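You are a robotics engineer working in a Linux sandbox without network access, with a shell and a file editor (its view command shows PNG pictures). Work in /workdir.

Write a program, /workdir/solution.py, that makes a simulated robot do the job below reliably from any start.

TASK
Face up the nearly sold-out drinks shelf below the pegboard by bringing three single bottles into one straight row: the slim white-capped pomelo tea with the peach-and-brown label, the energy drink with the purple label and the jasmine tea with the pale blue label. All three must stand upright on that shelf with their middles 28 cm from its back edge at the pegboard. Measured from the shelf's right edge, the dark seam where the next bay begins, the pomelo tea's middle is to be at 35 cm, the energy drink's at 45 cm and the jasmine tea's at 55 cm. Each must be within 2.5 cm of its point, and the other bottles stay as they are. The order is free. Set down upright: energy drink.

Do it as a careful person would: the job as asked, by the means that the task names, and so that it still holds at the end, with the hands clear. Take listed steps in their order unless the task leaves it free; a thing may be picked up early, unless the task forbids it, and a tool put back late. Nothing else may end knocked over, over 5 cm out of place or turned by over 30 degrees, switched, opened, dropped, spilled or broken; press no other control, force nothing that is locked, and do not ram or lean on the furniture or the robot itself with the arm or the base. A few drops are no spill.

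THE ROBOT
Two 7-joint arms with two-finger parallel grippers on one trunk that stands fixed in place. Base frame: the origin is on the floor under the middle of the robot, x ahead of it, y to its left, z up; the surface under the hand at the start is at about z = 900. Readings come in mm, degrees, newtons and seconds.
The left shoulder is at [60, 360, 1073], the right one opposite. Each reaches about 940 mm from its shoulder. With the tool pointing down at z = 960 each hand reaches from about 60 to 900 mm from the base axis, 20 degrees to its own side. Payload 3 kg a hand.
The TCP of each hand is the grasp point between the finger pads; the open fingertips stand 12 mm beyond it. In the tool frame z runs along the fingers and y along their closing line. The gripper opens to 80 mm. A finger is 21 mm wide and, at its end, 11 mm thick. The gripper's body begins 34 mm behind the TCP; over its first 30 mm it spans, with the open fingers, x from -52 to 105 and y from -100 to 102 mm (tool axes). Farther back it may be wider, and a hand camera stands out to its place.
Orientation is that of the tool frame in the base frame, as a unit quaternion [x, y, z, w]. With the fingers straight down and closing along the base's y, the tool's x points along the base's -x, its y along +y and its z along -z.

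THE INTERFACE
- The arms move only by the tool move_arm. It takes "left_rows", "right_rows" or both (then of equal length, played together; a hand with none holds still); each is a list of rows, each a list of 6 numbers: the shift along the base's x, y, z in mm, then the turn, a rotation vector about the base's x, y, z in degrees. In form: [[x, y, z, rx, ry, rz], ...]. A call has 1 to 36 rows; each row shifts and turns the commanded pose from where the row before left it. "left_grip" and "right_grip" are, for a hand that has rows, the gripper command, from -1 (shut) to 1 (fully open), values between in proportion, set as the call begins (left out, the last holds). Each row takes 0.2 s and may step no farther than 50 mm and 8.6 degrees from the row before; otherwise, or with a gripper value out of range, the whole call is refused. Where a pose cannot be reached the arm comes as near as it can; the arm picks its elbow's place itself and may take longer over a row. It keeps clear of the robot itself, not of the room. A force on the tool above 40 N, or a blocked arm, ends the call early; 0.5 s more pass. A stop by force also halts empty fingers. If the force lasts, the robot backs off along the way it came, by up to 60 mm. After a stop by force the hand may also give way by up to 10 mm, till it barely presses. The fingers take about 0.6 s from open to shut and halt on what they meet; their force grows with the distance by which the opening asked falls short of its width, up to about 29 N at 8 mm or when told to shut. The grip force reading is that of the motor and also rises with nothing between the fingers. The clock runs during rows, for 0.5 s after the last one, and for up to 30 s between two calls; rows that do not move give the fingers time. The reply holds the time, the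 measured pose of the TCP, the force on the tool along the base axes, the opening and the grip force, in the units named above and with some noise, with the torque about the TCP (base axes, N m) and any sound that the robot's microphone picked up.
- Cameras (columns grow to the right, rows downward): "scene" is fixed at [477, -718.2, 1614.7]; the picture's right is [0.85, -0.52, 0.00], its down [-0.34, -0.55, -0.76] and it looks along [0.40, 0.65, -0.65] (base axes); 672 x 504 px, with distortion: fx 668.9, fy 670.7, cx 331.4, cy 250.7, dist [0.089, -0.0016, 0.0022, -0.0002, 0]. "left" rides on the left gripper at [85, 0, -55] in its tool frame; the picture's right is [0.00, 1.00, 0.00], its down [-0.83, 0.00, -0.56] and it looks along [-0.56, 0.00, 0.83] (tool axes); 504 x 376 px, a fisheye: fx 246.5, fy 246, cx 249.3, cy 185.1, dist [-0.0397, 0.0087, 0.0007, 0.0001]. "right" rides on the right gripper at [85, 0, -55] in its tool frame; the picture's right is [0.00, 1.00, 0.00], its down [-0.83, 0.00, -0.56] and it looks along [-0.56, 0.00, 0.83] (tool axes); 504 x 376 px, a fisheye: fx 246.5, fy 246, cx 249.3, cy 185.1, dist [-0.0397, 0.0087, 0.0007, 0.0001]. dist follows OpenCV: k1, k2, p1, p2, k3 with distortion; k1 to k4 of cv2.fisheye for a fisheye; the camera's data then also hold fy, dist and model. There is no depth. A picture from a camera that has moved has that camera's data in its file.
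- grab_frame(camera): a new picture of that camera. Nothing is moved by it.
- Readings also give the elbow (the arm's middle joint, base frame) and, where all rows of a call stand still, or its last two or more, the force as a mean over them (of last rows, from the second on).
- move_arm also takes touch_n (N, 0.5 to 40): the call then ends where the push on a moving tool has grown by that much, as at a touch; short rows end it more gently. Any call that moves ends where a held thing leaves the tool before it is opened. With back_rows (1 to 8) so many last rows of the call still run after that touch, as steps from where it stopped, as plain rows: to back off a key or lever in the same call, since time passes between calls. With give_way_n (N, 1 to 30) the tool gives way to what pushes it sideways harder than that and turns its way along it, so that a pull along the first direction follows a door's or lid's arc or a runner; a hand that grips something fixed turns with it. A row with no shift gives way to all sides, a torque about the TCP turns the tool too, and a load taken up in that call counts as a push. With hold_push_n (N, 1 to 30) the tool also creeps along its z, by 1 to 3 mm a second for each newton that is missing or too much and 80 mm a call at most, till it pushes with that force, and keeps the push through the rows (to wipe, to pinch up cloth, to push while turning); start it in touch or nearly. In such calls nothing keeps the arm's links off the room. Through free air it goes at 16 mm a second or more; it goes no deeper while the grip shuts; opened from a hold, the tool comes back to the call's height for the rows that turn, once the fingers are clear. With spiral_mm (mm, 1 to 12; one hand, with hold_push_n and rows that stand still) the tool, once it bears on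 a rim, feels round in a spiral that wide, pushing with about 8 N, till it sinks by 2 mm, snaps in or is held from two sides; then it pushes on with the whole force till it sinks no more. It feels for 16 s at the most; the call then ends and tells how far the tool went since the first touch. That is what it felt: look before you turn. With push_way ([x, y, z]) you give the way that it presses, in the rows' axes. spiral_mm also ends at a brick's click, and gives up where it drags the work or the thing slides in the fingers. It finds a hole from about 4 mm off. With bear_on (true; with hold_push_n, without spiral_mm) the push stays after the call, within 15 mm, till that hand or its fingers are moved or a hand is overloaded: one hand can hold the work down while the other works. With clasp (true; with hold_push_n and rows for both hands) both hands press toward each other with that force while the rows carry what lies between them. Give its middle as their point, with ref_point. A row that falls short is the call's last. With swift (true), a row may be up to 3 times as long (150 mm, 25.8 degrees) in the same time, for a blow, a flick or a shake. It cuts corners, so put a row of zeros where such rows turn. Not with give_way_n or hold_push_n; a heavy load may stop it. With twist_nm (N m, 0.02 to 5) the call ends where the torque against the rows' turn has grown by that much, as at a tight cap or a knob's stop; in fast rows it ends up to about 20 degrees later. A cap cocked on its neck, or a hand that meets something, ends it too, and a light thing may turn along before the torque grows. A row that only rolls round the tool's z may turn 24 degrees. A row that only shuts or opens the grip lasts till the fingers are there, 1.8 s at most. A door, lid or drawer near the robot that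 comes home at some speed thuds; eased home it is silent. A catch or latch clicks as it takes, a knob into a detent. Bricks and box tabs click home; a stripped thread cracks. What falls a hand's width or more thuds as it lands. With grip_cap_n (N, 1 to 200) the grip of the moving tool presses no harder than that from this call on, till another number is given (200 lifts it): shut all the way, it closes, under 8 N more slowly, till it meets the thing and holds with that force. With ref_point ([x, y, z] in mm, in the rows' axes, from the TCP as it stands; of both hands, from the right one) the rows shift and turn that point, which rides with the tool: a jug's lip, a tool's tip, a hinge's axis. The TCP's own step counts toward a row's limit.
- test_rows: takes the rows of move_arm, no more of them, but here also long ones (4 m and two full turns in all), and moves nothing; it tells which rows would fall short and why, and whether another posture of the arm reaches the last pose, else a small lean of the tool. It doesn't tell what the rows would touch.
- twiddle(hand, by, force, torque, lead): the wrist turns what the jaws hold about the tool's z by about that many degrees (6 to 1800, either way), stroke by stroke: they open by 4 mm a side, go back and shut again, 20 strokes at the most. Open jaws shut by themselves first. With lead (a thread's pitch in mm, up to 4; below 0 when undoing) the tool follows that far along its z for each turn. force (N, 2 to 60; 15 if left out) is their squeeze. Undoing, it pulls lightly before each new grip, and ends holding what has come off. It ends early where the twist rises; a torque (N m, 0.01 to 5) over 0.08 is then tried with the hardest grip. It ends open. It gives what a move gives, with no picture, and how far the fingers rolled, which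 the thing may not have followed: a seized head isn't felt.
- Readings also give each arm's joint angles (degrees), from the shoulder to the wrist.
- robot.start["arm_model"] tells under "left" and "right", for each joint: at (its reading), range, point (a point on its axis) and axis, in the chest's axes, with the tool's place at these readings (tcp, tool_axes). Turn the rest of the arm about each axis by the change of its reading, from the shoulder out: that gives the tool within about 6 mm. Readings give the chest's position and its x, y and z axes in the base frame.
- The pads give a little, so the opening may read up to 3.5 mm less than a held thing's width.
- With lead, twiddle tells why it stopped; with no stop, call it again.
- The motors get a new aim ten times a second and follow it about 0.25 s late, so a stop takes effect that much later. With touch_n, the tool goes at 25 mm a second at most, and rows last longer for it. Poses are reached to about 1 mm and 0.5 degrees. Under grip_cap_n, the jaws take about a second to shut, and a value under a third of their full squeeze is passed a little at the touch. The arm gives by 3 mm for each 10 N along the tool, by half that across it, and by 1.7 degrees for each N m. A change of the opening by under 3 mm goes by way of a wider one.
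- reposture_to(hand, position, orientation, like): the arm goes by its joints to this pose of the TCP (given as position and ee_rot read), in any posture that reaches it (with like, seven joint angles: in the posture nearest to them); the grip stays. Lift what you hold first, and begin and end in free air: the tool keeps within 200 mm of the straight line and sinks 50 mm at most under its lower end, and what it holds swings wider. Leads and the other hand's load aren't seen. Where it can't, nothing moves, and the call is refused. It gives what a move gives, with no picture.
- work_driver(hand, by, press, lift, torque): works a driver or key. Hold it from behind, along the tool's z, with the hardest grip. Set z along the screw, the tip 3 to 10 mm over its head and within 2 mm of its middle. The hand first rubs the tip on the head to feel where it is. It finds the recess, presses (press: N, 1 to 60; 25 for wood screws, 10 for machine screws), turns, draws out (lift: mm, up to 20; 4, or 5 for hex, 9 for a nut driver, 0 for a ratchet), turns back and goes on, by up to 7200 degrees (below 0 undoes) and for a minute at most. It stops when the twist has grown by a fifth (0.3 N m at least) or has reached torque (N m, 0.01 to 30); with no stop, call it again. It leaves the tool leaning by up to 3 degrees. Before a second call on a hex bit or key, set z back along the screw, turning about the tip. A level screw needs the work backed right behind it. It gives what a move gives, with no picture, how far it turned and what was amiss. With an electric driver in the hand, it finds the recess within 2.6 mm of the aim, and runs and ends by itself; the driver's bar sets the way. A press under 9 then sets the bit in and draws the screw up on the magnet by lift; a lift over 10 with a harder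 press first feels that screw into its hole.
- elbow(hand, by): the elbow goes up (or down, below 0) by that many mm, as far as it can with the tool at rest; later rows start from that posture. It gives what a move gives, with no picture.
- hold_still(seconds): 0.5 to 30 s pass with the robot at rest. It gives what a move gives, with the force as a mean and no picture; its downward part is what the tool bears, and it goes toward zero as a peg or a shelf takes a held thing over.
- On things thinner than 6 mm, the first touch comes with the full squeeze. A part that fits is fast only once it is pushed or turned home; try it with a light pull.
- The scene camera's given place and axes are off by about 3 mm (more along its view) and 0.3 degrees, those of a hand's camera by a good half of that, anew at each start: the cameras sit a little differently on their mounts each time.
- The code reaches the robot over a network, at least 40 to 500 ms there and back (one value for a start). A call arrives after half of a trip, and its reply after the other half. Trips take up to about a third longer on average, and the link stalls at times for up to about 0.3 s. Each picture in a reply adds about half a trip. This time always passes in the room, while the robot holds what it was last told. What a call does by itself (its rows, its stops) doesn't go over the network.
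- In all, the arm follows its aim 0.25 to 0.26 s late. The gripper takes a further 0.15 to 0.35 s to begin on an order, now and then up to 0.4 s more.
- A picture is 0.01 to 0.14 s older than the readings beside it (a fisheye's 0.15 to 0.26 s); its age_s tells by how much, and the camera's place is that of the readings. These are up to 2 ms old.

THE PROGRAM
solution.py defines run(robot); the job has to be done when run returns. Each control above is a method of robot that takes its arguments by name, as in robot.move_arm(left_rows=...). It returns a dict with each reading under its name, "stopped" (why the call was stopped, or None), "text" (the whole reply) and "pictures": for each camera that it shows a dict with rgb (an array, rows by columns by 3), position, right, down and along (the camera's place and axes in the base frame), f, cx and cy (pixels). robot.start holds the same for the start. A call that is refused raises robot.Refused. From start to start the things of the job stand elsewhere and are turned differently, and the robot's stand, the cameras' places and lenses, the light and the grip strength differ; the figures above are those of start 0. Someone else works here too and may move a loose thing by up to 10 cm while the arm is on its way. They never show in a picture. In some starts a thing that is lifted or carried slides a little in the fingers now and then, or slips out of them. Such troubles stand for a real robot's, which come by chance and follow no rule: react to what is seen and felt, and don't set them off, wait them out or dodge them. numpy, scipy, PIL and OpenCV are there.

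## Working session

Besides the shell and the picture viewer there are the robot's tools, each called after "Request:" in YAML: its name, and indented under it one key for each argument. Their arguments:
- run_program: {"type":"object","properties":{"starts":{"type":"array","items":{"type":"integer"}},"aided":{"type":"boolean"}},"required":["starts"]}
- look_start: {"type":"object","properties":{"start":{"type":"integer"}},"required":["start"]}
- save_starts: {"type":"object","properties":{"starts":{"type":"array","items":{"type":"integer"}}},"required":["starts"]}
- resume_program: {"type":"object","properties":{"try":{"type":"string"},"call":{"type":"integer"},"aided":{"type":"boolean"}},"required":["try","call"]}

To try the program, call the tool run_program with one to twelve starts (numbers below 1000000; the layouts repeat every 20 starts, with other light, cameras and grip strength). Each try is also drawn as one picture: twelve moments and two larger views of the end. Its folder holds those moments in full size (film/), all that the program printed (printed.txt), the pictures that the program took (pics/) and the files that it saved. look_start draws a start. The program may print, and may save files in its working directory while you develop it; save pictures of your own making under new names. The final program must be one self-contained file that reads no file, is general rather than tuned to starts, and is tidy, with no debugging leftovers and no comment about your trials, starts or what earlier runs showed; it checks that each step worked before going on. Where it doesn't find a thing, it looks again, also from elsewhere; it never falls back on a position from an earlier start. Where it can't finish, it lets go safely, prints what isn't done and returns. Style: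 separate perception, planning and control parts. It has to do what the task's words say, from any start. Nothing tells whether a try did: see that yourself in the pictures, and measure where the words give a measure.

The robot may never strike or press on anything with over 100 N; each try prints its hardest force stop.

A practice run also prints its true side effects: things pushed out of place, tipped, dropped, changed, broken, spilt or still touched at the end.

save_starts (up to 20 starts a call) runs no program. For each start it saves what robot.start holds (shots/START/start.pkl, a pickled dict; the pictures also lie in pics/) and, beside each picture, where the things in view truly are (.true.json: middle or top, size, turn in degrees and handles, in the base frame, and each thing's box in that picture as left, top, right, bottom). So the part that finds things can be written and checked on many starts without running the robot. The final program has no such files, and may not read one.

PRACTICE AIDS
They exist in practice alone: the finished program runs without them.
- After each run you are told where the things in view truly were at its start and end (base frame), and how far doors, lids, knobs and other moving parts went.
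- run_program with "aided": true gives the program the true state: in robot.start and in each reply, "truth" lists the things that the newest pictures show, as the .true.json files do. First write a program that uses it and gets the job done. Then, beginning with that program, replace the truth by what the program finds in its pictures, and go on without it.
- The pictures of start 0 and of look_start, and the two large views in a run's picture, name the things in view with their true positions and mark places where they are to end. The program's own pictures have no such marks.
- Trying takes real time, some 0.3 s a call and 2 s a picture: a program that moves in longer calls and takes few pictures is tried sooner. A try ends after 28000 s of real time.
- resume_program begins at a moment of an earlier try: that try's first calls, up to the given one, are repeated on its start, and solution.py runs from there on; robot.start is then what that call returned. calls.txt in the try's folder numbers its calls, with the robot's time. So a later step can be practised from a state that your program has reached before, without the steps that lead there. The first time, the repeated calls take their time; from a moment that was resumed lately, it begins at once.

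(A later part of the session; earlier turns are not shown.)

Request:
run_program:
  starts: [100,121,142,163,184,205,226,247,268,289,310,331]

```text
start 100: the program ran to its end; ended at 239 s after 96 calls; force stops 0; side effects: none; picture: runs/009_start100/film.png
truly, at the start (base frame, mm): pomelo tea bottle middle [837.0, -349.0, 987.0], turned -86.0 degrees; drinks counter top [568.0, -60.0, 900.0], turned -90.0 degrees; energy drink bottle middle [825.0, -71.0, 989.0], turned -85.0 degrees; jasmine tea bottle middle [810.0, 155.0, 999.0], turned 85.0 degrees; bottle cap middle [744.0, -503.0, 1090.0], turned -93.0 degrees; bottle cap middle [810.0, 155.0, 1093.0], turned 85.0 degrees; bottle cap middle [815.0, -497.0, 1090.0], turned -90.0 degrees; bottle cap middle [837.0, -349.0, 1070.0], turned -86.0 degrees; bottle cap middle [742.0, -602.0, 1090.0], turned -92.0 degrees; bottle cap middle [745.0, 325.0, 1096.0], turned -80.0 degrees; green tea bottle middle [744.0, -503.0, 997.0], turned -93.0 degrees; clear ticket flap middle [533.0, -55.0, 897.0], turned to -0.0 degrees (shut 0.0, open 105.0); price ticket middle [570.0, 210.0, 875.0], turned -90.0 degrees; bottle cap middle [815.0, -604.0, 1090.0], turned -89.0 degrees; price ticket middle [570.0, -338.0, 875.0], turned -90.0 degrees; bottle cap middle [825.0, -71.0, 1073.0], turned -85.0 degrees
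truly, at the end (base frame, mm): pomelo tea bottle middle [671.0, -308.0, 987.0], turned -86.0 degrees; drinks counter top [568.0, -60.0, 900.0], turned -90.0 degrees; energy drink bottle middle [670.0, -208.0, 989.0], turned -92.0 degrees; jasmine tea bottle middle [669.0, -107.0, 999.0], turned 42.0 degrees; bottle cap middle [671.0, -308.0, 1070.0], turned -86.0 degrees; green power key middle [645.0, 496.0, 1220.0], slid to -0.0 (shut 0.0, open 4.0); bottle cap middle [670.0, -208.0, 1073.0], turned -92.0 degrees; dust cup middle [670.0, -208.0, 1056.0], turned -92.0 degrees; bottle cap middle [745.0, 325.0, 1096.0], turned -80.0 degrees; bottle cap middle [740.0, 412.0, 1096.0], turned -95.0 degrees; bottle cap middle [669.0, -107.0, 1093.0], turned 42.0 degrees; bottle cap middle [744.0, -503.0, 1090.0], turned -93.0 degrees; mint water bottle middle [745.0, 325.0, 1001.0], turned -80.0 degrees; bottle cap middle [824.0, 328.0, 1096.0], turned -110.0 degrees; mint water bottle middle [740.0, 412.0, 1001.0], turned -95.0 degrees; price ticket middle [570.0, -338.0, 875.0], turned -90.0 degrees
truly, parts that move: clear ticket flap turns from 0 (shut) to 105 (open) degrees: -0 at the start, -0 to -0 on the way, -0 at the end; green power key slides from 0 (shut) to 4 (open) mm: -0 at the start, -0 to -0 on the way, -0 at the end
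done: the pomelo tea stands 1 mm from its point
done: the energy drink stands 5 mm from its point
done: the jasmine tea stands 3 mm from its point

start 121: the program ran to its end; ended at 235 s after 96 calls; force stops 0; side effects: none; picture: runs/009_start121/film.png
truly, at the start (base frame, mm): pomelo tea bottle middle [837.0, -299.0, 987.0], turned -86.0 degrees; drinks counter top [568.0, -10.0, 900.0], turned -90.0 degrees; energy drink bottle middle [825.0, -22.0, 989.0], turned -85.0 degrees; jasmine tea bottle middle [764.0, 190.0, 999.0], turned 51.0 degrees; bottle cap middle [764.0, 190.0, 1093.0], turned 51.0 degrees; bottle cap middle [825.0, -22.0, 1073.0], turned -85.0 degrees; bottle cap middle [744.0, -453.0, 1090.0], turned -93.0 degrees; dust cup middle [825.0, -22.0, 1056.0], turned -85.0 degrees; clear ticket flap middle [533.0, -5.0, 897.0], turned to -0.0 degrees (shut 0.0, open 105.0); price ticket middle [570.0, -288.0, 875.0], turned -90.0 degrees; price ticket middle [570.0, -23.0, 875.0], turned -90.0 degrees; bottle cap middle [745.0, 375.0, 1096.0], turned -80.0 degrees; green tea bottle middle [744.0, -453.0, 997.0], turned -93.0 degrees; price ticket middle [570.0, 260.0, 875.0], turned -90.0 degrees; five-yuan green tea ticket middle [570.0, -500.0, 875.0], turned -90.0 degrees; bottle cap middle [815.0, -447.0, 1090.0], turned -90.0 degrees
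truly, at the end (base frame, mm): pomelo tea bottle middle [671.0, -258.0, 987.0], turned -86.0 degrees; drinks counter top [568.0, -10.0, 900.0], turned -90.0 degrees; energy drink bottle middle [674.0, -161.0, 989.0], turned -97.0 degrees; jasmine tea bottle middle [665.0, -59.0, 999.0], turned 36.0 degrees; bottle cap middle [671.0, -258.0, 1070.0], turned -86.0 degrees; green power key middle [645.0, 546.0, 1220.0], slid to -0.0 (shut 0.0, open 4.0); bottle cap middle [745.0, 375.0, 1096.0], turned -80.0 degrees; bottle cap middle [674.0, -161.0, 1073.0], turned -97.0 degrees; bottle cap middle [744.0, -453.0, 1090.0], turned -93.0 degrees; dust cup middle [674.0, -161.0, 1056.0], turned -97.0 degrees; bottle cap middle [740.0, 462.0, 1096.0], turned -95.0 degrees; mint water bottle middle [745.0, 375.0, 1001.0], turned -80.0 degrees; bottle cap middle [742.0, -552.0, 1090.0], turned -92.0 degrees; bottle cap middle [824.0, 378.0, 1096.0], turned -110.0 degrees; bottle cap middle [665.0, -59.0, 1093.0], turned 36.0 degrees; price ticket middle [570.0, 260.0, 875.0], turned -90.0 degrees
truly, parts that move: clear ticket flap turns from 0 (shut) to 105 (open) degrees: -0 at the start, -0 to -0 on the way, -0 at the end; green power key slides from 0 (shut) to 4 (open) mm: -0 at the start, -0 to -0 on the way, -0 at the end
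done: the pomelo tea stands 2 mm from its point
done: the energy drink stands 5 mm from its point
done: the jasmine tea stands 8 mm from its point

start 142: the program ran to its end; ended at 238 s after 96 calls; force stops 0; side effects: none; picture: runs/009_start142/film.png
truly, at the start (base frame, mm): pomelo tea bottle middle [837.0, -299.0, 987.0], turned -86.0 degrees; drinks counter top [568.0, -10.0, 900.0], turned -90.0 degrees; energy drink bottle middle [825.0, -21.0, 989.0], turned -85.0 degrees; jasmine tea bottle middle [768.0, 220.0, 999.0], turned 90.0 degrees; bottle cap middle [768.0, 220.0, 1093.0], turned 90.0 degrees; bottle cap middle [745.0, 375.0, 1096.0], turned -80.0 degrees; bottle cap middle [825.0, -21.0, 1073.0], turned -85.0 degrees; price ticket middle [570.0, -288.0, 875.0], turned -90.0 degrees; dust cup middle [825.0, -21.0, 1056.0], turned -85.0 degrees; price ticket middle [570.0, 260.0, 875.0], turned -90.0 degrees; clear ticket flap middle [533.0, -5.0, 897.0], turned to -0.0 degrees (shut 0.0, open 105.0); bottle cap middle [824.0, 378.0, 1096.0], turned -110.0 degrees; mint water bottle middle [745.0, 375.0, 1001.0], turned -80.0 degrees; bottle cap middle [744.0, -453.0, 1090.0], turned -93.0 degrees; price ticket middle [570.0, -23.0, 875.0], turned -90.0 degrees; bottle cap middle [740.0, 462.0, 1096.0], turned -95.0 degrees
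truly, at the end (base frame, mm): pomelo tea bottle middle [671.0, -259.0, 987.0], turned -86.0 degrees; drinks counter top [568.0, -10.0, 900.0], turned -90.0 degrees; energy drink bottle middle [672.0, -161.0, 989.0], turned -97.0 degrees; jasmine tea bottle middle [674.0, -62.0, 999.0], turned 69.0 degrees; bottle cap middle [671.0, -259.0, 1070.0], turned -86.0 degrees; green power key middle [645.0, 546.0, 1220.0], slid to -0.0 (shut 0.0, open 4.0); bottle cap middle [745.0, 375.0, 1096.0], turned -80.0 degrees; bottle cap middle [672.0, -161.0, 1073.0], turned -97.0 degrees; bottle cap middle [744.0, -453.0, 1090.0], turned -93.0 degrees; dust cup middle [672.0, -161.0, 1056.0], turned -97.0 degrees; bottle cap middle [740.0, 462.0, 1096.0], turned -95.0 degrees; mint water bottle middle [745.0, 375.0, 1001.0], turned -80.0 degrees; bottle cap middle [742.0, -552.0, 1090.0], turned -92.0 degrees; bottle cap middle [824.0, 378.0, 1096.0], turned -110.0 degrees; bottle cap middle [674.0, -62.0, 1093.0], turned 69.0 degrees; price ticket middle [570.0, -288.0, 875.0], turned -90.0 degrees
truly, parts that move: clear ticket flap turns from 0 (shut) to 105 (open) degrees: -0 at the start, -0 to -0 on the way, -0 at the end; green power key slides from 0 (shut) to 4 (open) mm: -0 at the start, -0 to -0 on the way, -0 at the end
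done: the pomelo tea stands 2 mm from its point
done: the energy drink stands 6 mm from its point
done: the jasmine tea stands 4 mm from its point

start 163: the program ran to its end; ended at 358 s after 149 calls; force stops 0; side effects: none; picture: runs/009_start163/film.png
truly, at the start (base frame, mm): pomelo tea bottle middle [837.0, -249.0, 987.0], turned -86.0 degrees; drinks counter top [568.0, 40.0, 900.0], turned -90.0 degrees; energy drink bottle middle [825.0, 29.0, 989.0], turned -85.0 degrees; jasmine tea bottle middle [797.0, 243.0, 999.0], turned 165.0 degrees; bottle cap middle [797.0, 243.0, 1093.0], turned 166.0 degrees; bottle cap middle [745.0, 425.0, 1096.0], turned -80.0 degrees; bottle cap middle [824.0, 428.0, 1096.0], turned -110.0 degrees; bottle cap middle [740.0, 512.0, 1096.0], turned -95.0 degrees; price ticket middle [570.0, -238.0, 875.0], turned -90.0 degrees; mint water bottle middle [745.0, 425.0, 1001.0], turned -80.0 degrees; bottle cap middle [744.0, -403.0, 1090.0], turned -93.0 degrees; bottle cap middle [825.0, 29.0, 1073.0], turned -85.0 degrees; bottle cap middle [820.0, 515.0, 1096.0], turned -75.0 degrees; bottle cap middle [904.0, 432.0, 1096.0], turned -60.0 degrees; dust cup middle [825.0, 29.0, 1056.0], turned -85.0 degrees; mint water bottle middle [824.0, 428.0, 1001.0], turned -110.0 degrees
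truly, at the end (base frame, mm): pomelo tea bottle middle [670.0, -210.0, 987.0], turned -86.0 degrees; drinks counter top [568.0, 40.0, 900.0], turned -90.0 degrees; energy drink bottle middle [670.0, -108.0, 989.0], turned -100.0 degrees; jasmine tea bottle middle [668.0, -12.0, 999.0], turned 137.0 degrees; bottle cap middle [670.0, -210.0, 1070.0], turned -86.0 degrees; bottle cap middle [744.0, -403.0, 1090.0], turned -93.0 degrees; bottle cap middle [745.0, 425.0, 1096.0], turned -80.0 degrees; green power key middle [645.0, 596.0, 1220.0], slid to -0.0 (shut 0.0, open 4.0); bottle cap middle [742.0, -502.0, 1090.0], turned -92.0 degrees; bottle cap middle [670.0, -108.0, 1073.0], turned -100.0 degrees; bottle cap middle [740.0, 512.0, 1096.0], turned -95.0 degrees; dust cup middle [670.0, -108.0, 1056.0], turned -100.0 degrees; bottle cap middle [815.0, -397.0, 1090.0], turned -90.0 degrees; green tea bottle middle [744.0, -403.0, 997.0], turned -93.0 degrees; price ticket middle [570.0, 310.0, 875.0], turned -90.0 degrees; mint water bottle middle [745.0, 425.0, 1001.0], turned -80.0 degrees
truly, parts that move: green power key slides from 0 (shut) to 4 (open) mm: -0 at the start, -0 to -0 on the way, -0 at the end; clear ticket flap turns from 0 (shut) to 105 (open) degrees: -0 at the start, -0 to -0 on the way, -0 at the end
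jasmine tea: it has slipped; looking again
jasmine tea: the left hand did not reach its aim (stopped in row 2 (left hand): the force on the tool changed by as much as was asked; the commanded pose now lies on the row's line, as far along as the tool got); looking again
done: the pomelo tea stands 3 mm from its point
done: the energy drink stands 4 mm from its point
done: the jasmine tea stands 3 mm from its point

start 184: the program ran to its end; ended at 270 s after 96 calls; force stops 0; side effects: none; picture: runs/009_start184/film.png
truly, at the start (base frame, mm): pomelo tea bottle middle [887.0, -249.0, 987.0], turned -86.0 degrees; drinks counter top [618.0, 40.0, 900.0], turned -90.0 degrees; energy drink bottle middle [875.0, 29.0, 989.0], turned -85.0 degrees; jasmine tea bottle middle [869.0, 290.0, 999.0], turned 142.0 degrees; bottle cap middle [795.0, 425.0, 1096.0], turned -80.0 degrees; price ticket middle [620.0, 310.0, 875.0], turned -90.0 degrees; bottle cap middle [869.0, 290.0, 1093.0], turned 142.0 degrees; mint water bottle middle [795.0, 425.0, 1001.0], turned -80.0 degrees; price ticket middle [620.0, -238.0, 875.0], turned -90.0 degrees; clear ticket flap middle [583.0, 45.0, 897.0], turned to -0.0 degrees (shut 0.0, open 105.0); bottle cap middle [790.0, 512.0, 1096.0], turned -95.0 degrees; bottle cap middle [874.0, 428.0, 1096.0], turned -110.0 degrees; price ticket middle [620.0, 480.0, 875.0], turned -90.0 degrees; price ticket middle [620.0, 27.0, 875.0], turned -90.0 degrees; bottle cap middle [794.0, -403.0, 1090.0], turned -93.0 degrees; mint water bottle middle [790.0, 512.0, 1001.0], turned -95.0 degrees
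truly, at the end (base frame, mm): pomelo tea bottle middle [720.0, -211.0, 987.0], turned -87.0 degrees; drinks counter top [618.0, 40.0, 900.0], turned -90.0 degrees; energy drink bottle middle [721.0, -111.0, 989.0], turned -109.0 degrees; jasmine tea bottle middle [725.0, -13.0, 999.0], turned 103.0 degrees; bottle cap middle [720.0, -211.0, 1070.0], turned -87.0 degrees; bottle cap middle [794.0, -403.0, 1090.0], turned -93.0 degrees; bottle cap middle [795.0, 425.0, 1096.0], turned -80.0 degrees; green power key middle [695.0, 596.0, 1220.0], slid to -0.0 (shut 0.0, open 4.0); bottle cap middle [721.0, -111.0, 1073.0], turned -109.0 degrees; dust cup middle [721.0, -111.0, 1056.0], turned -109.0 degrees; bottle cap middle [792.0, -502.0, 1090.0], turned -92.0 degrees; price ticket middle [620.0, 310.0, 875.0], turned -90.0 degrees; bottle cap middle [790.0, 512.0, 1096.0], turned -95.0 degrees; price ticket middle [620.0, -238.0, 875.0], turned -90.0 degrees; five-yuan green tea ticket middle [620.0, -450.0, 875.0], turned -90.0 degrees; green tea bottle middle [794.0, -403.0, 997.0], turned -93.0 degrees
truly, parts that move: clear ticket flap turns from 0 (shut) to 105 (open) degrees: -0 at the start, -0 to -0 on the way, -0 at the end; green power key slides from 0 (shut) to 4 (open) mm: -0 at the start, -0 to -0 on the way, -0 at the end
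done: the pomelo tea stands 2 mm from its point
done: the energy drink stands 2 mm from its point
done: the jasmine tea stands 2 mm from its point

start 205: the program ran to its end; ended at 316 s after 117 calls; force stops 0; side effects: none; picture: runs/009_start205/film.png
truly, at the start (base frame, mm): pomelo tea bottle middle [837.0, -299.0, 987.0], turned -86.0 degrees; drinks counter top [568.0, -10.0, 900.0], turned -90.0 degrees; energy drink bottle middle [825.0, -21.0, 989.0], turned -85.0 degrees; jasmine tea bottle middle [771.0, 238.0, 999.0], turned 112.0 degrees; bottle cap middle [744.0, -453.0, 1090.0], turned -93.0 degrees; bottle cap middle [815.0, -447.0, 1090.0], turned -90.0 degrees; bottle cap middle [742.0, -552.0, 1090.0], turned -92.0 degrees; bottle cap middle [837.0, -299.0, 1070.0], turned -86.0 degrees; green tea bottle middle [744.0, -453.0, 997.0], turned -93.0 degrees; bottle cap middle [771.0, 238.0, 1093.0], turned 112.0 degrees; bottle cap middle [815.0, -554.0, 1090.0], turned -89.0 degrees; bottle cap middle [888.0, -456.0, 1090.0], turned -88.0 degrees; green tea bottle middle [815.0, -447.0, 997.0], turned -90.0 degrees; green tea bottle middle [742.0, -552.0, 997.0], turned -92.0 degrees; bottle cap middle [750.0, -650.0, 1090.0], turned -88.0 degrees; clear ticket flap middle [533.0, -5.0, 897.0], turned to -0.0 degrees (shut 0.0, open 105.0)
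truly, at the end (base frame, mm): pomelo tea bottle middle [671.0, -255.0, 987.0], turned -86.0 degrees; drinks counter top [568.0, -10.0, 900.0], turned -90.0 degrees; energy drink bottle middle [673.0, -155.0, 989.0], turned -97.0 degrees; jasmine tea bottle middle [671.0, -55.0, 999.0], turned 89.0 degrees; bottle cap middle [671.0, -255.0, 1070.0], turned -86.0 degrees; green power key middle [645.0, 546.0, 1220.0], slid to -0.0 (shut 0.0, open 4.0); bottle cap middle [745.0, 375.0, 1096.0], turned -80.0 degrees; bottle cap middle [673.0, -155.0, 1073.0], turned -97.0 degrees; bottle cap middle [744.0, -453.0, 1090.0], turned -93.0 degrees; dust cup middle [673.0, -155.0, 1056.0], turned -97.0 degrees; bottle cap middle [740.0, 462.0, 1096.0], turned -95.0 degrees; mint water bottle middle [745.0, 375.0, 1001.0], turned -80.0 degrees; bottle cap middle [742.0, -552.0, 1090.0], turned -92.0 degrees; bottle cap middle [824.0, 378.0, 1096.0], turned -110.0 degrees; price ticket middle [570.0, -288.0, 875.0], turned -90.0 degrees; price ticket middle [570.0, 260.0, 875.0], turned -90.0 degrees
truly, parts that move: clear ticket flap turns from 0 (shut) to 105 (open) degrees: -0 at the start, -0 to -0 on the way, -0 at the end; green power key slides from 0 (shut) to 4 (open) mm: -0 at the start, -0 to -0 on the way, -0 at the end
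jasmine tea: it has slipped; looking again
done: the pomelo tea stands 3 mm from its point
done: the energy drink stands 3 mm from its point
done: the jasmine tea stands 4 mm from its point

start 226: the program ran to its end; ended at 255 s after 100 calls; force stops 0; side effects: none; picture: runs/009_start226/film.png
truly, at the start (base frame, mm): pomelo tea bottle middle [887.0, -299.0, 987.0], turned -86.0 degrees; drinks counter top [618.0, -10.0, 900.0], turned -90.0 degrees; energy drink bottle middle [875.0, -22.0, 989.0], turned -85.0 degrees; jasmine tea bottle middle [821.0, 238.0, 999.0], turned 179.0 degrees; bottle cap middle [821.0, 238.0, 1093.0], turned 179.0 degrees; clear ticket flap middle [583.0, -5.0, 897.0], turned to -0.0 degrees (shut 0.0, open 105.0); bottle cap middle [795.0, 375.0, 1096.0], turned -80.0 degrees; price ticket middle [620.0, 260.0, 875.0], turned -90.0 degrees; price ticket middle [620.0, -23.0, 875.0], turned -90.0 degrees; green power key middle [695.0, 546.0, 1220.0], slid to -0.0 (shut 0.0, open 4.0); bottle cap middle [790.0, 462.0, 1096.0], turned -95.0 degrees; mint water bottle middle [795.0, 375.0, 1001.0], turned -80.0 degrees; bottle cap middle [875.0, -22.0, 1073.0], turned -85.0 degrees; bottle cap middle [874.0, 378.0, 1096.0], turned -110.0 degrees; dust cup middle [875.0, -22.0, 1056.0], turned -85.0 degrees
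truly, at the end (base frame, mm): pomelo tea bottle middle [717.0, -257.0, 987.0], turned -85.0 degrees; drinks counter top [618.0, -10.0, 900.0], turned -90.0 degrees; energy drink bottle middle [716.0, -163.0, 989.0], turned -96.0 degrees; jasmine tea bottle middle [720.0, -58.0, 999.0], turned 155.0 degrees; bottle cap middle [717.0, -257.0, 1070.0], turned -85.0 degrees; green power key middle [695.0, 546.0, 1220.0], slid to -0.0 (shut 0.0, open 4.0); bottle cap middle [716.0, -163.0, 1073.0], turned -96.0 degrees; dust cup middle [716.0, -163.0, 1056.0], turned -96.0 degrees; bottle cap middle [795.0, 375.0, 1096.0], turned -80.0 degrees; bottle cap middle [794.0, -453.0, 1090.0], turned -93.0 degrees; bottle cap middle [790.0, 462.0, 1096.0], turned -95.0 degrees; price ticket middle [620.0, -288.0, 875.0], turned -90.0 degrees; price ticket middle [620.0, 260.0, 875.0], turned -90.0 degrees; bottle cap middle [720.0, -58.0, 1093.0], turned 155.0 degrees; price ticket middle [620.0, 430.0, 875.0], turned -90.0 degrees; bottle cap middle [792.0, -552.0, 1090.0], turned -92.0 degrees
truly, parts that move: clear ticket flap turns from 0 (shut) to 105 (open) degrees: -0 at the start, -0 to -0 on the way, -0 at the end; green power key slides from 0 (shut) to 4 (open) mm: -0 at the start, -0 to -0 on the way, -0 at the end
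done: the pomelo tea stands 2 mm from its point
done: the energy drink stands 8 mm from its point
done: the jasmine tea stands 1 mm from its point

start 247: the program ran to its end; ended at 391 s after 142 calls; force stops 0; side effects: none; picture: runs/009_start247/film.png
truly, at the start (base frame, mm): pomelo tea bottle middle [837.0, -299.0, 987.0], turned -86.0 degrees; drinks counter top [568.0, -10.0, 900.0], turned -90.0 degrees; energy drink bottle middle [825.0, -22.0, 989.0], turned -85.0 degrees; jasmine tea bottle middle [766.0, 252.0, 999.0], turned 38.0 degrees; bottle cap middle [766.0, 252.0, 1093.0], turned 38.0 degrees; price ticket middle [570.0, 260.0, 875.0], turned -90.0 degrees; bottle cap middle [745.0, 375.0, 1096.0], turned -80.0 degrees; mint water bottle middle [745.0, 375.0, 1001.0], turned -80.0 degrees; clear ticket flap middle [533.0, -5.0, 897.0], turned to -0.0 degrees (shut 0.0, open 105.0); bottle cap middle [740.0, 462.0, 1096.0], turned -95.0 degrees; bottle cap middle [824.0, 378.0, 1096.0], turned -110.0 degrees; price ticket middle [570.0, 430.0, 875.0], turned -90.0 degrees; price ticket middle [570.0, -23.0, 875.0], turned -90.0 degrees; green power key middle [645.0, 546.0, 1220.0], slid to -0.0 (shut 0.0, open 4.0); mint water bottle middle [740.0, 462.0, 1001.0], turned -95.0 degrees; bottle cap middle [825.0, -22.0, 1073.0], turned -85.0 degrees
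truly, at the end (base frame, mm): pomelo tea bottle middle [664.0, -260.0, 987.0], turned -85.0 degrees; drinks counter top [568.0, -10.0, 900.0], turned -90.0 degrees; energy drink bottle middle [668.0, -162.0, 989.0], turned -102.0 degrees; jasmine tea bottle middle [665.0, -58.0, 999.0], turned 5.0 degrees; bottle cap middle [664.0, -260.0, 1070.0], turned -85.0 degrees; green power key middle [645.0, 546.0, 1220.0], slid to -0.0 (shut 0.0, open 4.0); bottle cap middle [745.0, 375.0, 1096.0], turned -80.0 degrees; bottle cap middle [668.0, -162.0, 1073.0], turned -102.0 degrees; dust cup middle [668.0, -162.0, 1056.0], turned -102.0 degrees; bottle cap middle [744.0, -453.0, 1090.0], turned -93.0 degrees; bottle cap middle [740.0, 462.0, 1096.0], turned -95.0 degrees; mint water bottle middle [745.0, 375.0, 1001.0], turned -80.0 degrees; bottle cap middle [742.0, -552.0, 1090.0], turned -92.0 degrees; bottle cap middle [665.0, -58.0, 1093.0], turned 5.0 degrees; bottle cap middle [824.0, 378.0, 1096.0], turned -110.0 degrees; price ticket middle [570.0, -288.0, 875.0], turned -90.0 degrees
truly, parts that move: clear ticket flap turns from 0 (shut) to 105 (open) degrees: -0 at the start, -0 to -0 on the way, -0 at the end; green power key slides from 0 (shut) to 4 (open) mm: -0 at the start, -0 to -0 on the way, -0 at the end
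energy drink: it has slipped; looking again
jasmine tea: it has slipped; looking again
done: the pomelo tea stands 2 mm from its point
done: the energy drink stands 4 mm from its point
done: the jasmine tea stands 5 mm from its point

start 268: the program ran to its end; ended at 248 s after 96 calls; force stops 0; side effects: none; picture: runs/009_start268/film.png
truly, at the start (base frame, mm): pomelo tea bottle middle [837.0, -299.0, 987.0], turned -86.0 degrees; drinks counter top [568.0, -10.0, 900.0], turned -90.0 degrees; energy drink bottle middle [825.0, -21.0, 989.0], turned -85.0 degrees; jasmine tea bottle middle [769.0, 252.0, 999.0], turned 175.0 degrees; bottle cap middle [769.0, 252.0, 1093.0], turned 175.0 degrees; clear ticket flap middle [533.0, -5.0, 897.0], turned to -0.0 degrees (shut 0.0, open 105.0); price ticket middle [570.0, -23.0, 875.0], turned -90.0 degrees; bottle cap middle [825.0, -21.0, 1073.0], turned -85.0 degrees; dust cup middle [825.0, -21.0, 1056.0], turned -85.0 degrees; price ticket middle [570.0, 260.0, 875.0], turned -90.0 degrees; bottle cap middle [745.0, 375.0, 1096.0], turned -80.0 degrees; mint water bottle middle [745.0, 375.0, 1001.0], turned -80.0 degrees; bottle cap middle [744.0, -453.0, 1090.0], turned -93.0 degrees; price ticket middle [570.0, -288.0, 875.0], turned -90.0 degrees; bottle cap middle [824.0, 378.0, 1096.0], turned -110.0 degrees; bottle cap middle [740.0, 462.0, 1096.0], turned -95.0 degrees
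truly, at the end (base frame, mm): pomelo tea bottle middle [667.0, -255.0, 987.0], turned -86.0 degrees; drinks counter top [568.0, -10.0, 900.0], turned -90.0 degrees; energy drink bottle middle [665.0, -155.0, 989.0], turned -98.0 degrees; jasmine tea bottle middle [666.0, -55.0, 999.0], turned 143.0 degrees; bottle cap middle [667.0, -255.0, 1070.0], turned -86.0 degrees; green power key middle [645.0, 546.0, 1220.0], slid to -0.0 (shut 0.0, open 4.0); bottle cap middle [745.0, 375.0, 1096.0], turned -80.0 degrees; bottle cap middle [665.0, -155.0, 1073.0], turned -98.0 degrees; dust cup middle [665.0, -155.0, 1056.0], turned -98.0 degrees; bottle cap middle [744.0, -453.0, 1090.0], turned -93.0 degrees; bottle cap middle [740.0, 462.0, 1096.0], turned -95.0 degrees; mint water bottle middle [745.0, 375.0, 1001.0], turned -80.0 degrees; bottle cap middle [742.0, -552.0, 1090.0], turned -92.0 degrees; bottle cap middle [824.0, 378.0, 1096.0], turned -110.0 degrees; bottle cap middle [666.0, -55.0, 1093.0], turned 143.0 degrees; price ticket middle [570.0, -288.0, 875.0], turned -90.0 degrees
truly, parts that move: clear ticket flap turns from 0 (shut) to 105 (open) degrees: -0 at the start, -0 to -0 on the way, -0 at the end; green power key slides from 0 (shut) to 4 (open) mm: -0 at the start, -0 to -0 on the way, -0 at the end
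done: the pomelo tea stands 3 mm from its point
done: the energy drink stands 2 mm from its point
done: the jasmine tea stands 5 mm from its point

start 289: the program ran to its end; ended at 266 s after 96 calls; force stops 0; side effects: none; picture: runs/009_start289/film.png
truly, at the start (base frame, mm): pomelo tea bottle middle [887.0, -349.0, 987.0], turned -86.0 degrees; drinks counter top [618.0, -60.0, 900.0], turned -90.0 degrees; energy drink bottle middle [875.0, -72.0, 989.0], turned -85.0 degrees; jasmine tea bottle middle [812.0, 201.0, 999.0], turned -115.0 degrees; bottle cap middle [812.0, 201.0, 1093.0], turned -115.0 degrees; bottle cap middle [795.0, 325.0, 1096.0], turned -80.0 degrees; clear ticket flap middle [583.0, -55.0, 897.0], turned to -0.0 degrees (shut 0.0, open 105.0); price ticket middle [620.0, 210.0, 875.0], turned -90.0 degrees; bottle cap middle [875.0, -72.0, 1073.0], turned -85.0 degrees; dust cup middle [875.0, -72.0, 1056.0], turned -85.0 degrees; price ticket middle [620.0, -73.0, 875.0], turned -90.0 degrees; price ticket middle [620.0, -338.0, 875.0], turned -90.0 degrees; mint water bottle middle [795.0, 325.0, 1001.0], turned -80.0 degrees; bottle cap middle [874.0, 328.0, 1096.0], turned -110.0 degrees; bottle cap middle [790.0, 412.0, 1096.0], turned -95.0 degrees; bottle cap middle [794.0, -503.0, 1090.0], turned -93.0 degrees
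truly, at the end (base frame, mm): pomelo tea bottle middle [726.0, -307.0, 987.0], turned -86.0 degrees; drinks counter top [618.0, -60.0, 900.0], turned -90.0 degrees; energy drink bottle middle [726.0, -207.0, 989.0], turned -91.0 degrees; jasmine tea bottle middle [722.0, -107.0, 999.0], turned -157.0 degrees; green power key middle [695.0, 496.0, 1220.0], slid to -0.0 (shut 0.0, open 4.0); bottle cap middle [726.0, -307.0, 1070.0], turned -86.0 degrees; bottle cap middle [726.0, -207.0, 1073.0], turned -91.0 degrees; dust cup middle [726.0, -207.0, 1056.0], turned -91.0 degrees; bottle cap middle [795.0, 325.0, 1096.0], turned -80.0 degrees; bottle cap middle [790.0, 412.0, 1096.0], turned -95.0 degrees; bottle cap middle [722.0, -107.0, 1093.0], turned -157.0 degrees; bottle cap middle [794.0, -503.0, 1090.0], turned -93.0 degrees; price ticket middle [620.0, -338.0, 875.0], turned -90.0 degrees; price ticket middle [620.0, 380.0, 875.0], turned -90.0 degrees; mint water bottle middle [795.0, 325.0, 1001.0], turned -80.0 degrees; price ticket middle [620.0, 210.0, 875.0], turned -90.0 degrees
truly, parts that move: clear ticket flap turns from 0 (shut) to 105 (open) degrees: -0 at the start, -0 to -0 on the way, -0 at the end; green power key slides from 0 (shut) to 4 (open) mm: -0 at the start, -0 to -0 on the way, -0 at the end
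done: the pomelo tea stands 4 mm from its point
done: the energy drink stands 4 mm from its point
done: the jasmine tea stands 2 mm from its point

start 310: the program ran to its end; ended at 293 s after 98 calls; force stops 0; side effects: none; picture: runs/009_start310/film.png
truly, at the start (base frame, mm): pomelo tea bottle middle [837.0, -299.0, 987.0], turned -86.0 degrees; drinks counter top [568.0, -10.0, 900.0], turned -90.0 degrees; energy drink bottle middle [825.0, -21.0, 989.0], turned -85.0 degrees; jasmine tea bottle middle [779.0, 264.0, 999.0], turned 98.0 degrees; bottle cap middle [744.0, -453.0, 1090.0], turned -93.0 degrees; bottle cap middle [779.0, 264.0, 1093.0], turned 98.0 degrees; green tea bottle middle [744.0, -453.0, 997.0], turned -93.0 degrees; bottle cap middle [815.0, -447.0, 1090.0], turned -90.0 degrees; bottle cap middle [837.0, -299.0, 1070.0], turned -86.0 degrees; price ticket middle [570.0, -288.0, 875.0], turned -90.0 degrees; bottle cap middle [742.0, -552.0, 1090.0], turned -92.0 degrees; bottle cap middle [825.0, -21.0, 1073.0], turned -85.0 degrees; dust cup middle [825.0, -21.0, 1056.0], turned -85.0 degrees; bottle cap middle [745.0, 375.0, 1096.0], turned -80.0 degrees; clear ticket flap middle [533.0, -5.0, 897.0], turned to -0.0 degrees (shut 0.0, open 105.0); green tea bottle middle [815.0, -447.0, 997.0], turned -90.0 degrees
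truly, at the end (base frame, mm): pomelo tea bottle middle [666.0, -258.0, 987.0], turned -86.0 degrees; drinks counter top [568.0, -10.0, 900.0], turned -90.0 degrees; energy drink bottle middle [667.0, -160.0, 989.0], turned -97.0 degrees; jasmine tea bottle middle [666.0, -60.0, 999.0], turned 48.0 degrees; bottle cap middle [666.0, -258.0, 1070.0], turned -86.0 degrees; green power key middle [645.0, 546.0, 1220.0], slid to -0.0 (shut 0.0, open 4.0); bottle cap middle [745.0, 375.0, 1096.0], turned -80.0 degrees; bottle cap middle [667.0, -160.0, 1073.0], turned -97.0 degrees; dust cup middle [667.0, -160.0, 1056.0], turned -97.0 degrees; bottle cap middle [744.0, -453.0, 1090.0], turned -93.0 degrees; bottle cap middle [740.0, 462.0, 1096.0], turned -95.0 degrees; mint water bottle middle [745.0, 375.0, 1001.0], turned -80.0 degrees; bottle cap middle [742.0, -552.0, 1090.0], turned -92.0 degrees; bottle cap middle [666.0, -60.0, 1093.0], turned 48.0 degrees; bottle cap middle [824.0, 378.0, 1096.0], turned -110.0 degrees; price ticket middle [570.0, -288.0, 875.0], turned -90.0 degrees
truly, parts that move: clear ticket flap turns from 0 (shut) to 105 (open) degrees: -0 at the start, -0 to -0 on the way, -0 at the end; green power key slides from 0 (shut) to 4 (open) mm: -0 at the start, -0 to -0 on the way, -0 at the end
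done: the pomelo tea stands 2 mm from its point
done: the energy drink stands 5 mm from its point
done: the jasmine tea stands 5 mm from its point

start 331: the program ran to its end; ended at 276 s after 96 calls; force stops 0; side effects: none; picture: runs/009_start331/film.png
truly, at the start (base frame, mm): pomelo tea bottle middle [837.0, -299.0, 987.0], turned -86.0 degrees; drinks counter top [568.0, -10.0, 900.0], turned -90.0 degrees; energy drink bottle middle [825.0, -21.0, 989.0], turned -85.0 degrees; jasmine tea bottle middle [814.0, 180.0, 999.0], turned -118.0 degrees; bottle cap middle [814.0, 180.0, 1093.0], turned -118.0 degrees; bottle cap middle [745.0, 375.0, 1096.0], turned -80.0 degrees; bottle cap middle [744.0, -453.0, 1090.0], turned -93.0 degrees; price ticket middle [570.0, -288.0, 875.0], turned -90.0 degrees; bottle cap middle [824.0, 378.0, 1096.0], turned -110.0 degrees; green tea bottle middle [744.0, -453.0, 997.0], turned -93.0 degrees; mint water bottle middle [745.0, 375.0, 1001.0], turned -80.0 degrees; five-yuan green tea ticket middle [570.0, -500.0, 875.0], turned -90.0 degrees; bottle cap middle [740.0, 462.0, 1096.0], turned -95.0 degrees; bottle cap middle [825.0, -21.0, 1073.0], turned -85.0 degrees; price ticket middle [570.0, 260.0, 875.0], turned -90.0 degrees; dust cup middle [825.0, -21.0, 1056.0], turned -85.0 degrees
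truly, at the end (base frame, mm): pomelo tea bottle middle [673.0, -257.0, 987.0], turned -86.0 degrees; drinks counter top [568.0, -10.0, 900.0], turned -90.0 degrees; energy drink bottle middle [673.0, -157.0, 989.0], turned -97.0 degrees; jasmine tea bottle middle [672.0, -56.0, 999.0], turned -159.0 degrees; bottle cap middle [673.0, -257.0, 1070.0], turned -86.0 degrees; green power key middle [645.0, 546.0, 1220.0], slid to -0.0 (shut 0.0, open 4.0); bottle cap middle [745.0, 375.0, 1096.0], turned -80.0 degrees; bottle cap middle [673.0, -157.0, 1073.0], turned -97.0 degrees; bottle cap middle [744.0, -453.0, 1090.0], turned -93.0 degrees; dust cup middle [673.0, -157.0, 1056.0], turned -97.0 degrees; bottle cap middle [740.0, 462.0, 1096.0], turned -95.0 degrees; mint water bottle middle [745.0, 375.0, 1001.0], turned -80.0 degrees; bottle cap middle [742.0, -552.0, 1090.0], turned -92.0 degrees; bottle cap middle [824.0, 378.0, 1096.0], turned -110.0 degrees; bottle cap middle [672.0, -56.0, 1093.0], turned -159.0 degrees; price ticket middle [570.0, -288.0, 875.0], turned -90.0 degrees
truly, parts that move: clear ticket flap turns from 0 (shut) to 105 (open) degrees: -0 at the start, -0 to -0 on the way, -0 at the end; green power key slides from 0 (shut) to 4 (open) mm: -0 at the start, -0 to -0 on the way, -0 at the end
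done: the pomelo tea stands 4 mm from its point
done: the energy drink stands 2 mm from its point
done: the jasmine tea stands 4 mm from its point
```

```bash
cd /workdir/dev; cat lg.py; python3 lg.py ../runs/009_start163 74 152 | cut -c1-230
```

```text
import sys,pickle,numpy as np
np.set_printoptions(precision=0,suppress=True,linewidth=220)
N={'pomelo tea bottle':'P','energy drink bottle':'E','jasmine tea bottle':'J'}
def events(d):
    L=pickle.load(open(d+'/log.pkl','rb'));T={};st=None
    for i,(tag,k,o) in enumerate(L):
        if 'left_position' in o: st=o
        ch=''
        for t in o.get('truth') or []:
            if t['name'] in N:
                n=N[t['name']];v=np.array([*t['centre'],t['yaw'],t['tilt']])
                if n not in T or np.abs(T[n]-v).max()>1.5: ch+=f' {n}{v}'
                T[n]=v
        yield i,tag,k,o,st,dict(T),ch
if __name__=='__main__':
    full=len(sys.argv)>2;lo,hi=(int(sys.argv[2]),int(sys.argv[3])) if full else (0,0)
    for i,tag,k,o,st,T,ch in events(sys.argv[1]):
        if tag=='plan':
            r=k['route'];print(i,'PLAN',k['bottle'],k['side'],'pick',r[2],'so %.0f draw %.0f'%(np.linalg.norm(r[1]-r[2]),np.linalg.norm(r[4]-r[3])),'place',r[6,3:4],{a[0]:(b[0],round(b[1]),round(float(b[2]),2)) for a,b in k['seen'].items()});continue
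        h=k.get('camera') or k.get('hand') or ('left' if 'left_rows' in k else 'right' if 'right_rows' in k else None)
        if h: side=h
        if (full and lo<=i<=hi) or (not full and (o.get('stopped') and 'let_go' not in tag or 'reposture' in tag and i>8)) or (not full and ch and 'grab' in tag and i>12):
            s=f"{i} {tag.replace('move_arm:step<','').replace('<transfer','')[:34]} {st['time_s']}"
            if 'grab' not in tag and i: s+=f" {side[0]} {np.array(o[side+'_position'])} F{o.get(side+'_mean force',o[side+'_wrist_force'])} g{o[side+'_finger_gap']} q{np.array(o[side+'_joint angles'])} {(o['stopped'] or '')[:18]}"
            print(s,ch)
16 PLAN pomelo tea right pick [ 837. -243.  995.  -24.    0.] so 150 draw 0 place [-24.] {'p': (array([ 843., -246.]), 0, 0.93), 'e': (array([829.,  34.]), 0, 0.89), 'j': (array([798., 247.]), 0, 0.86)}
46 PLAN energy drink right pick [821.  35. 994.  -6.   0.] so 150 draw 0 place [-24.] {'p': (array([ 674., -208.]), 0, 0.89), 'e': (array([828.,  34.]), 0, 0.88), 'j': (array([798., 247.]), 0, 0.85)}
74 grab_frame:look<survey 170.6 
75 go<rest<survey 174.1 r [ 500. -341. 1214.] F[-0.37, 0.25, 0.02] g79.4 q[ 14. -44.  -8. 155. -92.  30. -82.]  
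76 PLAN jasmine tea left pick [ 792.  244. 1002.   18.    0.] so 150 draw 0 place [-8.] {'p': (array([ 674., -208.]), 0, 0.72), 'e': (array([ 672., -105.]), 0, 0.81), 'j': (array([799., 247.]), 0, 0.85)}
77 go<approach 180.3 l [ 649.  197. 1180.] F[0.23, 0.01, 0.02] g80.0 q[   4.   -8.   16.  128. -103.   37.  -60.]  
78 grab_frame:look<check_scene<approa 180.3 
79 go<approach 188.9 l [ 648.  200. 1002.] F[0.22, -0.12, -0.11] g80.0 q[   8.   13.   19.  136. -133.   71.  -26.]  
80 grab_frame:look<check_scene<approa 188.9 
81 go<approach 194.1 l [ 732.  224. 1002.] F[0.32, -0.2, -0.14] g80.0 q[   5.   22.   15.  122. -138.   64.  -28.]  
82 hold_still:weigh<approach 195.2 l [ 732.  224. 1002.] F[0.03, 0.0, -0.1] g80.0 q[   5.   22.   15.  122. -138.   64.  -28.]  
83 grab_frame:look<check_scene<approa 195.2 
84 go<carry 199.2 l [ 792.  243. 1002.] F[0.16, 0.11, 0.18] g80.0 q[   4.   29.   13.  110. -141.   59.  -29.]  
85 move_arm:set_fingers<carry 201.4 l [ 792.  243. 1002.] F[0.27, -0.51, 0.0] g60.5 q[   4.   29.   13.  110. -141.   59.  -30.]  
86 go<carry 203.7 l [ 792.  242. 1022.] F[0.41, -0.63, 0.15] g61.2 q[   4.   27.   13.  110. -140.   58.  -31.]  
87 hold_still:weigh<carry 204.8 l [ 792.  243. 1022.] F[0.23, -0.51, 0.05] g61.2 q[   4.   27.   13.  110. -140.   58.  -31.]  
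88 hold_still:weigh<let_go 205.9 l [ 792.  243. 1022.] F[0.24, -0.7, -0.02] g61.2 q[   4.   27.   13.  110. -140.   58.  -31.]  
89 move_arm:set_fingers<let_go 208.1 l [ 792.  243. 1022.] F[0.21, -0.11, -0.15] g80.0 q[   4.   27.   13.  110. -140.   58.  -31.]  
90 let_go 211.0 l [ 720.  220. 1021.] F[-0.25, -0.1, 0.24] g80.0 q[   6.   18.   15.  124. -137.   63.  -28.]  
91 go<rest 213.6 l [ 720.  220. 1179.] F[0.04, -0.21, -0.02] g80.0 q[   2.    3.   13.  116. -107.   34.  -61.]  
92 go<rest 217.3 l [ 499.  320. 1215.] F[-0.06, 0.31, -0.11] g80.0 q[ -0. -43.   5. 155. -85.  23. -82.]  
93 grab_frame:look<survey 217.3 
94 grab_frame:look<survey 217.3 
95 go<survey 221.0 r [ 499. -110. 1215.] F[-0.16, -0.27, 0.35] g79.4 q[ 29. -29.   3. 143. -75.  28. -90.]  
96 grab_frame:look<survey 221.0 
97 go<rest<survey 224.5 r [ 500. -339. 1217.] F[-0.31, 0.41, 0.2] g79.4 q[ 14. -44.  -8. 155. -92.  30. -83.]  
98 PLAN jasmine tea left pick [ 791.  244. 1002.   18.    0.] so 150 draw 0 place [-8.] {'p': (array([ 674., -208.]), 0, 0.78), 'e': (array([ 672., -105.]), 0, 0.8), 'j': (array([798., 246.]), 0, 0.85)}
99 go<approach 231.7 l [ 647.  197. 1180.] F[-0.07, 0.28, 0.27] g80.0 q[   0.   -8.   20.  128. -103.   36.  -60.]  
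100 grab_frame:look<check_scene<approa 231.7 
101 go<approach 240.5 l [ 650.  199. 1001.] F[0.15, 0.09, 0.02] g80.0 q[   5.   14.   22.  135. -133.   71.  -26.]  
102 grab_frame:look<check_scene<approa 240.5 
103 go<approach 245.5 l [ 730.  223. 1003.] F[0.01, -0.05, -0.16] g80.0 q[   2.   22.   18.  122. -139.   65.  -28.]  
104 hold_still:weigh<approach 246.6 l [ 730.  223. 1004.] F[0.05, 0.29, -0.22] g80.0 q[   2.   22.   18.  122. -139.   65.  -28.]  
105 grab_frame:look<check_scene<approa 246.6 
106 go<carry 250.8 l [ 791.  243. 1000.] F[0.39, -0.18, -0.3] g80.0 q[  -1.   30.   18.  110. -142.   60.  -31.]  
107 move_arm:set_fingers<carry 253.0 l [ 791.  243. 1001.] F[0.28, -0.27, -0.01] g60.8 q[  -1.   30.   18.  110. -142.   60.  -32.]  
108 go<carry 255.9 l [ 790.  242. 1022.] F[-0.21, 0.33, -2.79] g60.6 q[  -1.   27.   18.  111. -141.   59.  -32.]  
109 hold_still:weigh<carry 257.0 l [ 790.  242. 1023.] F[-0.29, 0.05, -3.37] g60.6 q[  -1.   27.   18.  111. -141.   59.  -32.]  
110 go<carry 258.1 l [ 789.  241. 1022.] F[-0.4, -0.4, -4.3] g60.6 q[  -1.   27.   18.  111. -141.   59.  -32.] stopped in row 2 ( 
111 hold_still:weigh<let_go 259.2 l [ 789.  241. 1022.] F[-0.12, 0.15, -4.5] g60.6 q[  -1.   27.   18.  111. -141.   59.  -32.]  
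112 let_go 260.5 l [ 790.  241. 1023.] F[0.4, 0.3, -4.1] g60.6 q[  -1.   27.   18.  111. -141.   59.  -32.] stopped in row 3 ( 
113 hold_still:weigh<let_go 261.6 l [ 790.  241. 1023.] F[0.28, -0.03, -4.18] g60.6 q[  -1.   27.   18.  111. -141.   59.  -32.]  
114 let_go 263.0 l [ 790.  241. 1023.] F[0.07, -0.17, -2.04] g60.6 q[  -1.   27.   18.  111. -141.   59.  -32.]  
115 hold_still:weigh<let_go 264.1 l [ 790.  241. 1023.] F[-0.31, -0.53, -0.54] g60.6 q[  -1.   27.   18.  111. -141.   59.  -32.]  
116 move_arm:set_fingers<let_go 267.2 l [ 790.  241. 1023.] F[-0.17, 0.01, -0.49] g79.8 q[  -1.   27.   18.  111. -141.   59.  -32.]  
117 let_go 270.0 l [ 718.  218. 1022.] F[-0.22, -0.3, 0.09] g79.8 q[   2.   19.   20.  124. -137.   64.  -29.]  
118 go<rest 272.6 l [ 717.  219. 1181.] F[0.11, 0.07, 0.64] g79.8 q[  -2.    2.   18.  116. -107.   34.  -61.]  
119 go<rest 276.0 l [ 501.  318. 1214.] F[-0.15, 0.12, -0.11] g79.8 q[ -3. -43.   8. 154. -85.  21. -82.]  
120 grab_frame:look<survey 276.0 
121 grab_frame:look<survey 276.0 
122 go<survey 279.8 r [ 500. -111. 1215.] F[-0.02, 0.21, -0.27] g79.4 q[ 28. -29.   3. 143. -75.  28. -90.]  
123 grab_frame:look<survey 279.8 
124 go<rest<survey 283.2 r [ 500. -339. 1215.] F[0.01, -0.02, -0.08] g79.4 q[ 13. -44.  -8. 155. -92.  30. -83.]  
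125 PLAN jasmine tea left pick [ 789.  243. 1002.   18.    0.] so 150 draw 0 place [-8.] {'p': (array([ 674., -208.]), 0, 0.79), 'e': (array([ 672., -105.]), 0, 0.83), 'j': (array([795., 245.]), 0, 0.85)}
126 go<approach 290.4 l [ 646.  198. 1180.] F[0.26, 0.08, 0.06] g79.8 q[  -4.   -9.   23.  128. -102.   35.  -60.]  
127 grab_frame:look<check_scene<approa 290.4 
128 go<approach 299.2 l [ 645.  198. 1003.] F[0.24, 0.18, 0.12] g79.8 q[   2.   14.   26.  136. -133.   72.  -27.]  
129 grab_frame:look<check_scene<approa 299.2 
130 go<approach 304.3 l [ 728.  221. 1002.] F[0.27, -0.11, -0.18] g79.8 q[  -2.   23.   24.  123. -139.   67.  -30.]  
131 hold_still:weigh<approach 305.4 l [ 728.  221. 1002.] F[0.04, -0.1, -0.28] g79.8 q[  -2.   23.   24.  123. -139.   67.  -30.]  
132 grab_frame:look<check_scene<approa 305.4 
133 go<carry 309.7 l [ 789.  242. 1002.] F[0.22, 0.04, 0.2] g79.8 q[  -4.   30.   21.  111. -142.   61.  -32.]  
134 move_arm:set_fingers<carry 311.9 l [ 789.  242. 1002.] F[0.35, -0.45, 0.11] g60.4 q[  -4.   30.   21.  111. -143.   61.  -32.]  
135 go<carry 314.1 l [ 788.  241. 1020.] F[0.02, -0.11, -4.67] g60.4 q[  -4.   28.   21.  111. -142.   60.  -33.]  
136 hold_still:weigh<carry 315.2 l [ 788.  241. 1020.] F[0.17, -0.01, -5.1] g60.4 q[  -4.   28.   21.  111. -142.   60.  -33.]  
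137 go<carry 327.4 l [ 666.   -7. 1022.] F[0.35, -0.45, -5.33] g59.8 q[   8.   24.   31.  119. -148.   60.  -31.]  
138 hold_still:weigh<carry 328.5 l [ 666.   -7. 1022.] F[-0.19, 0.05, -4.98] g59.8 q[   8.   24.   31.  119. -148.   60.  -31.]  
139 hold_still:weigh<let_go 329.6 l [ 666.   -7. 1022.] F[-0.02, -0.04, -4.77] g59.8 q[   8.   24.   31.  119. -148.   60.  -31.]  
140 let_go 332.6 l [ 666.   -7. 1005.] F[0.5, -0.4, -4.3] g59.8 q[   8.   26.   30.  119. -149.   62.  -30.] stopped in row 12  
141 hold_still:weigh<let_go 333.8 l [ 666.   -7. 1005.] F[0.02, 0.08, -4.37] g59.8 q[   8.   26.   30.  119. -149.   62.  -30.]  
142 let_go 335.2 l [ 666.   -7. 1005.] F[-0.19, 0.35, -4.8] g59.8 q[   8.   26.   30.  119. -149.   62.  -30.]  
143 hold_still:weigh<let_go 336.3 l [ 666.   -7. 1005.] F[0.18, 0.07, -4.9] g59.8 q[   8.   26.   30.  119. -149.   62.  -30.]  
144 let_go 337.7 l [ 665.   -7. 1005.] F[-0.04, -0.36, -2.93] g59.8 q[   8.   26.   30.  119. -149.   62.  -30.]  
145 hold_still:weigh<let_go 338.8 l [ 665.   -7. 1004.] F[0.45, -0.3, -1.65] g59.8 q[   8.   26.   30.  119. -149.   62.  -30.]  
146 move_arm:set_fingers<let_go 341.0 l [ 665.   -7. 1004.] F[0.1, 0.23, 0.3] g79.9 q[   8.   26.   30.  119. -149.   62.  -30.]  
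147 let_go 343.9 l [ 591.    4. 1003.] F[-0.25, 0.41, -0.1] g79.9 q[  10.   17.   32.  132. -144.   67.  -26.]  
148 go<rest 346.7 l [ 591.    4. 1180.] F[-0.15, -0.3, -0.22] g79.9 q[   5.   -4.   30.  122. -112.   27.  -56.]  
149 go<rest 350.7 l [ 500.  319. 1215.] F[-0.43, 0.05, 0.05] g79.9 q[ -4. -44.   8. 154. -83.  21. -83.]  
150 grab_frame:look<survey 350.7 
151 grab_frame:look<survey 350.7 
152 go<survey 354.4 r [ 501. -110. 1214.] F[-0.16, -0.12, 0.15] g79.4 q[ 28. -29.   3. 143. -75.  28. -90.]  
```

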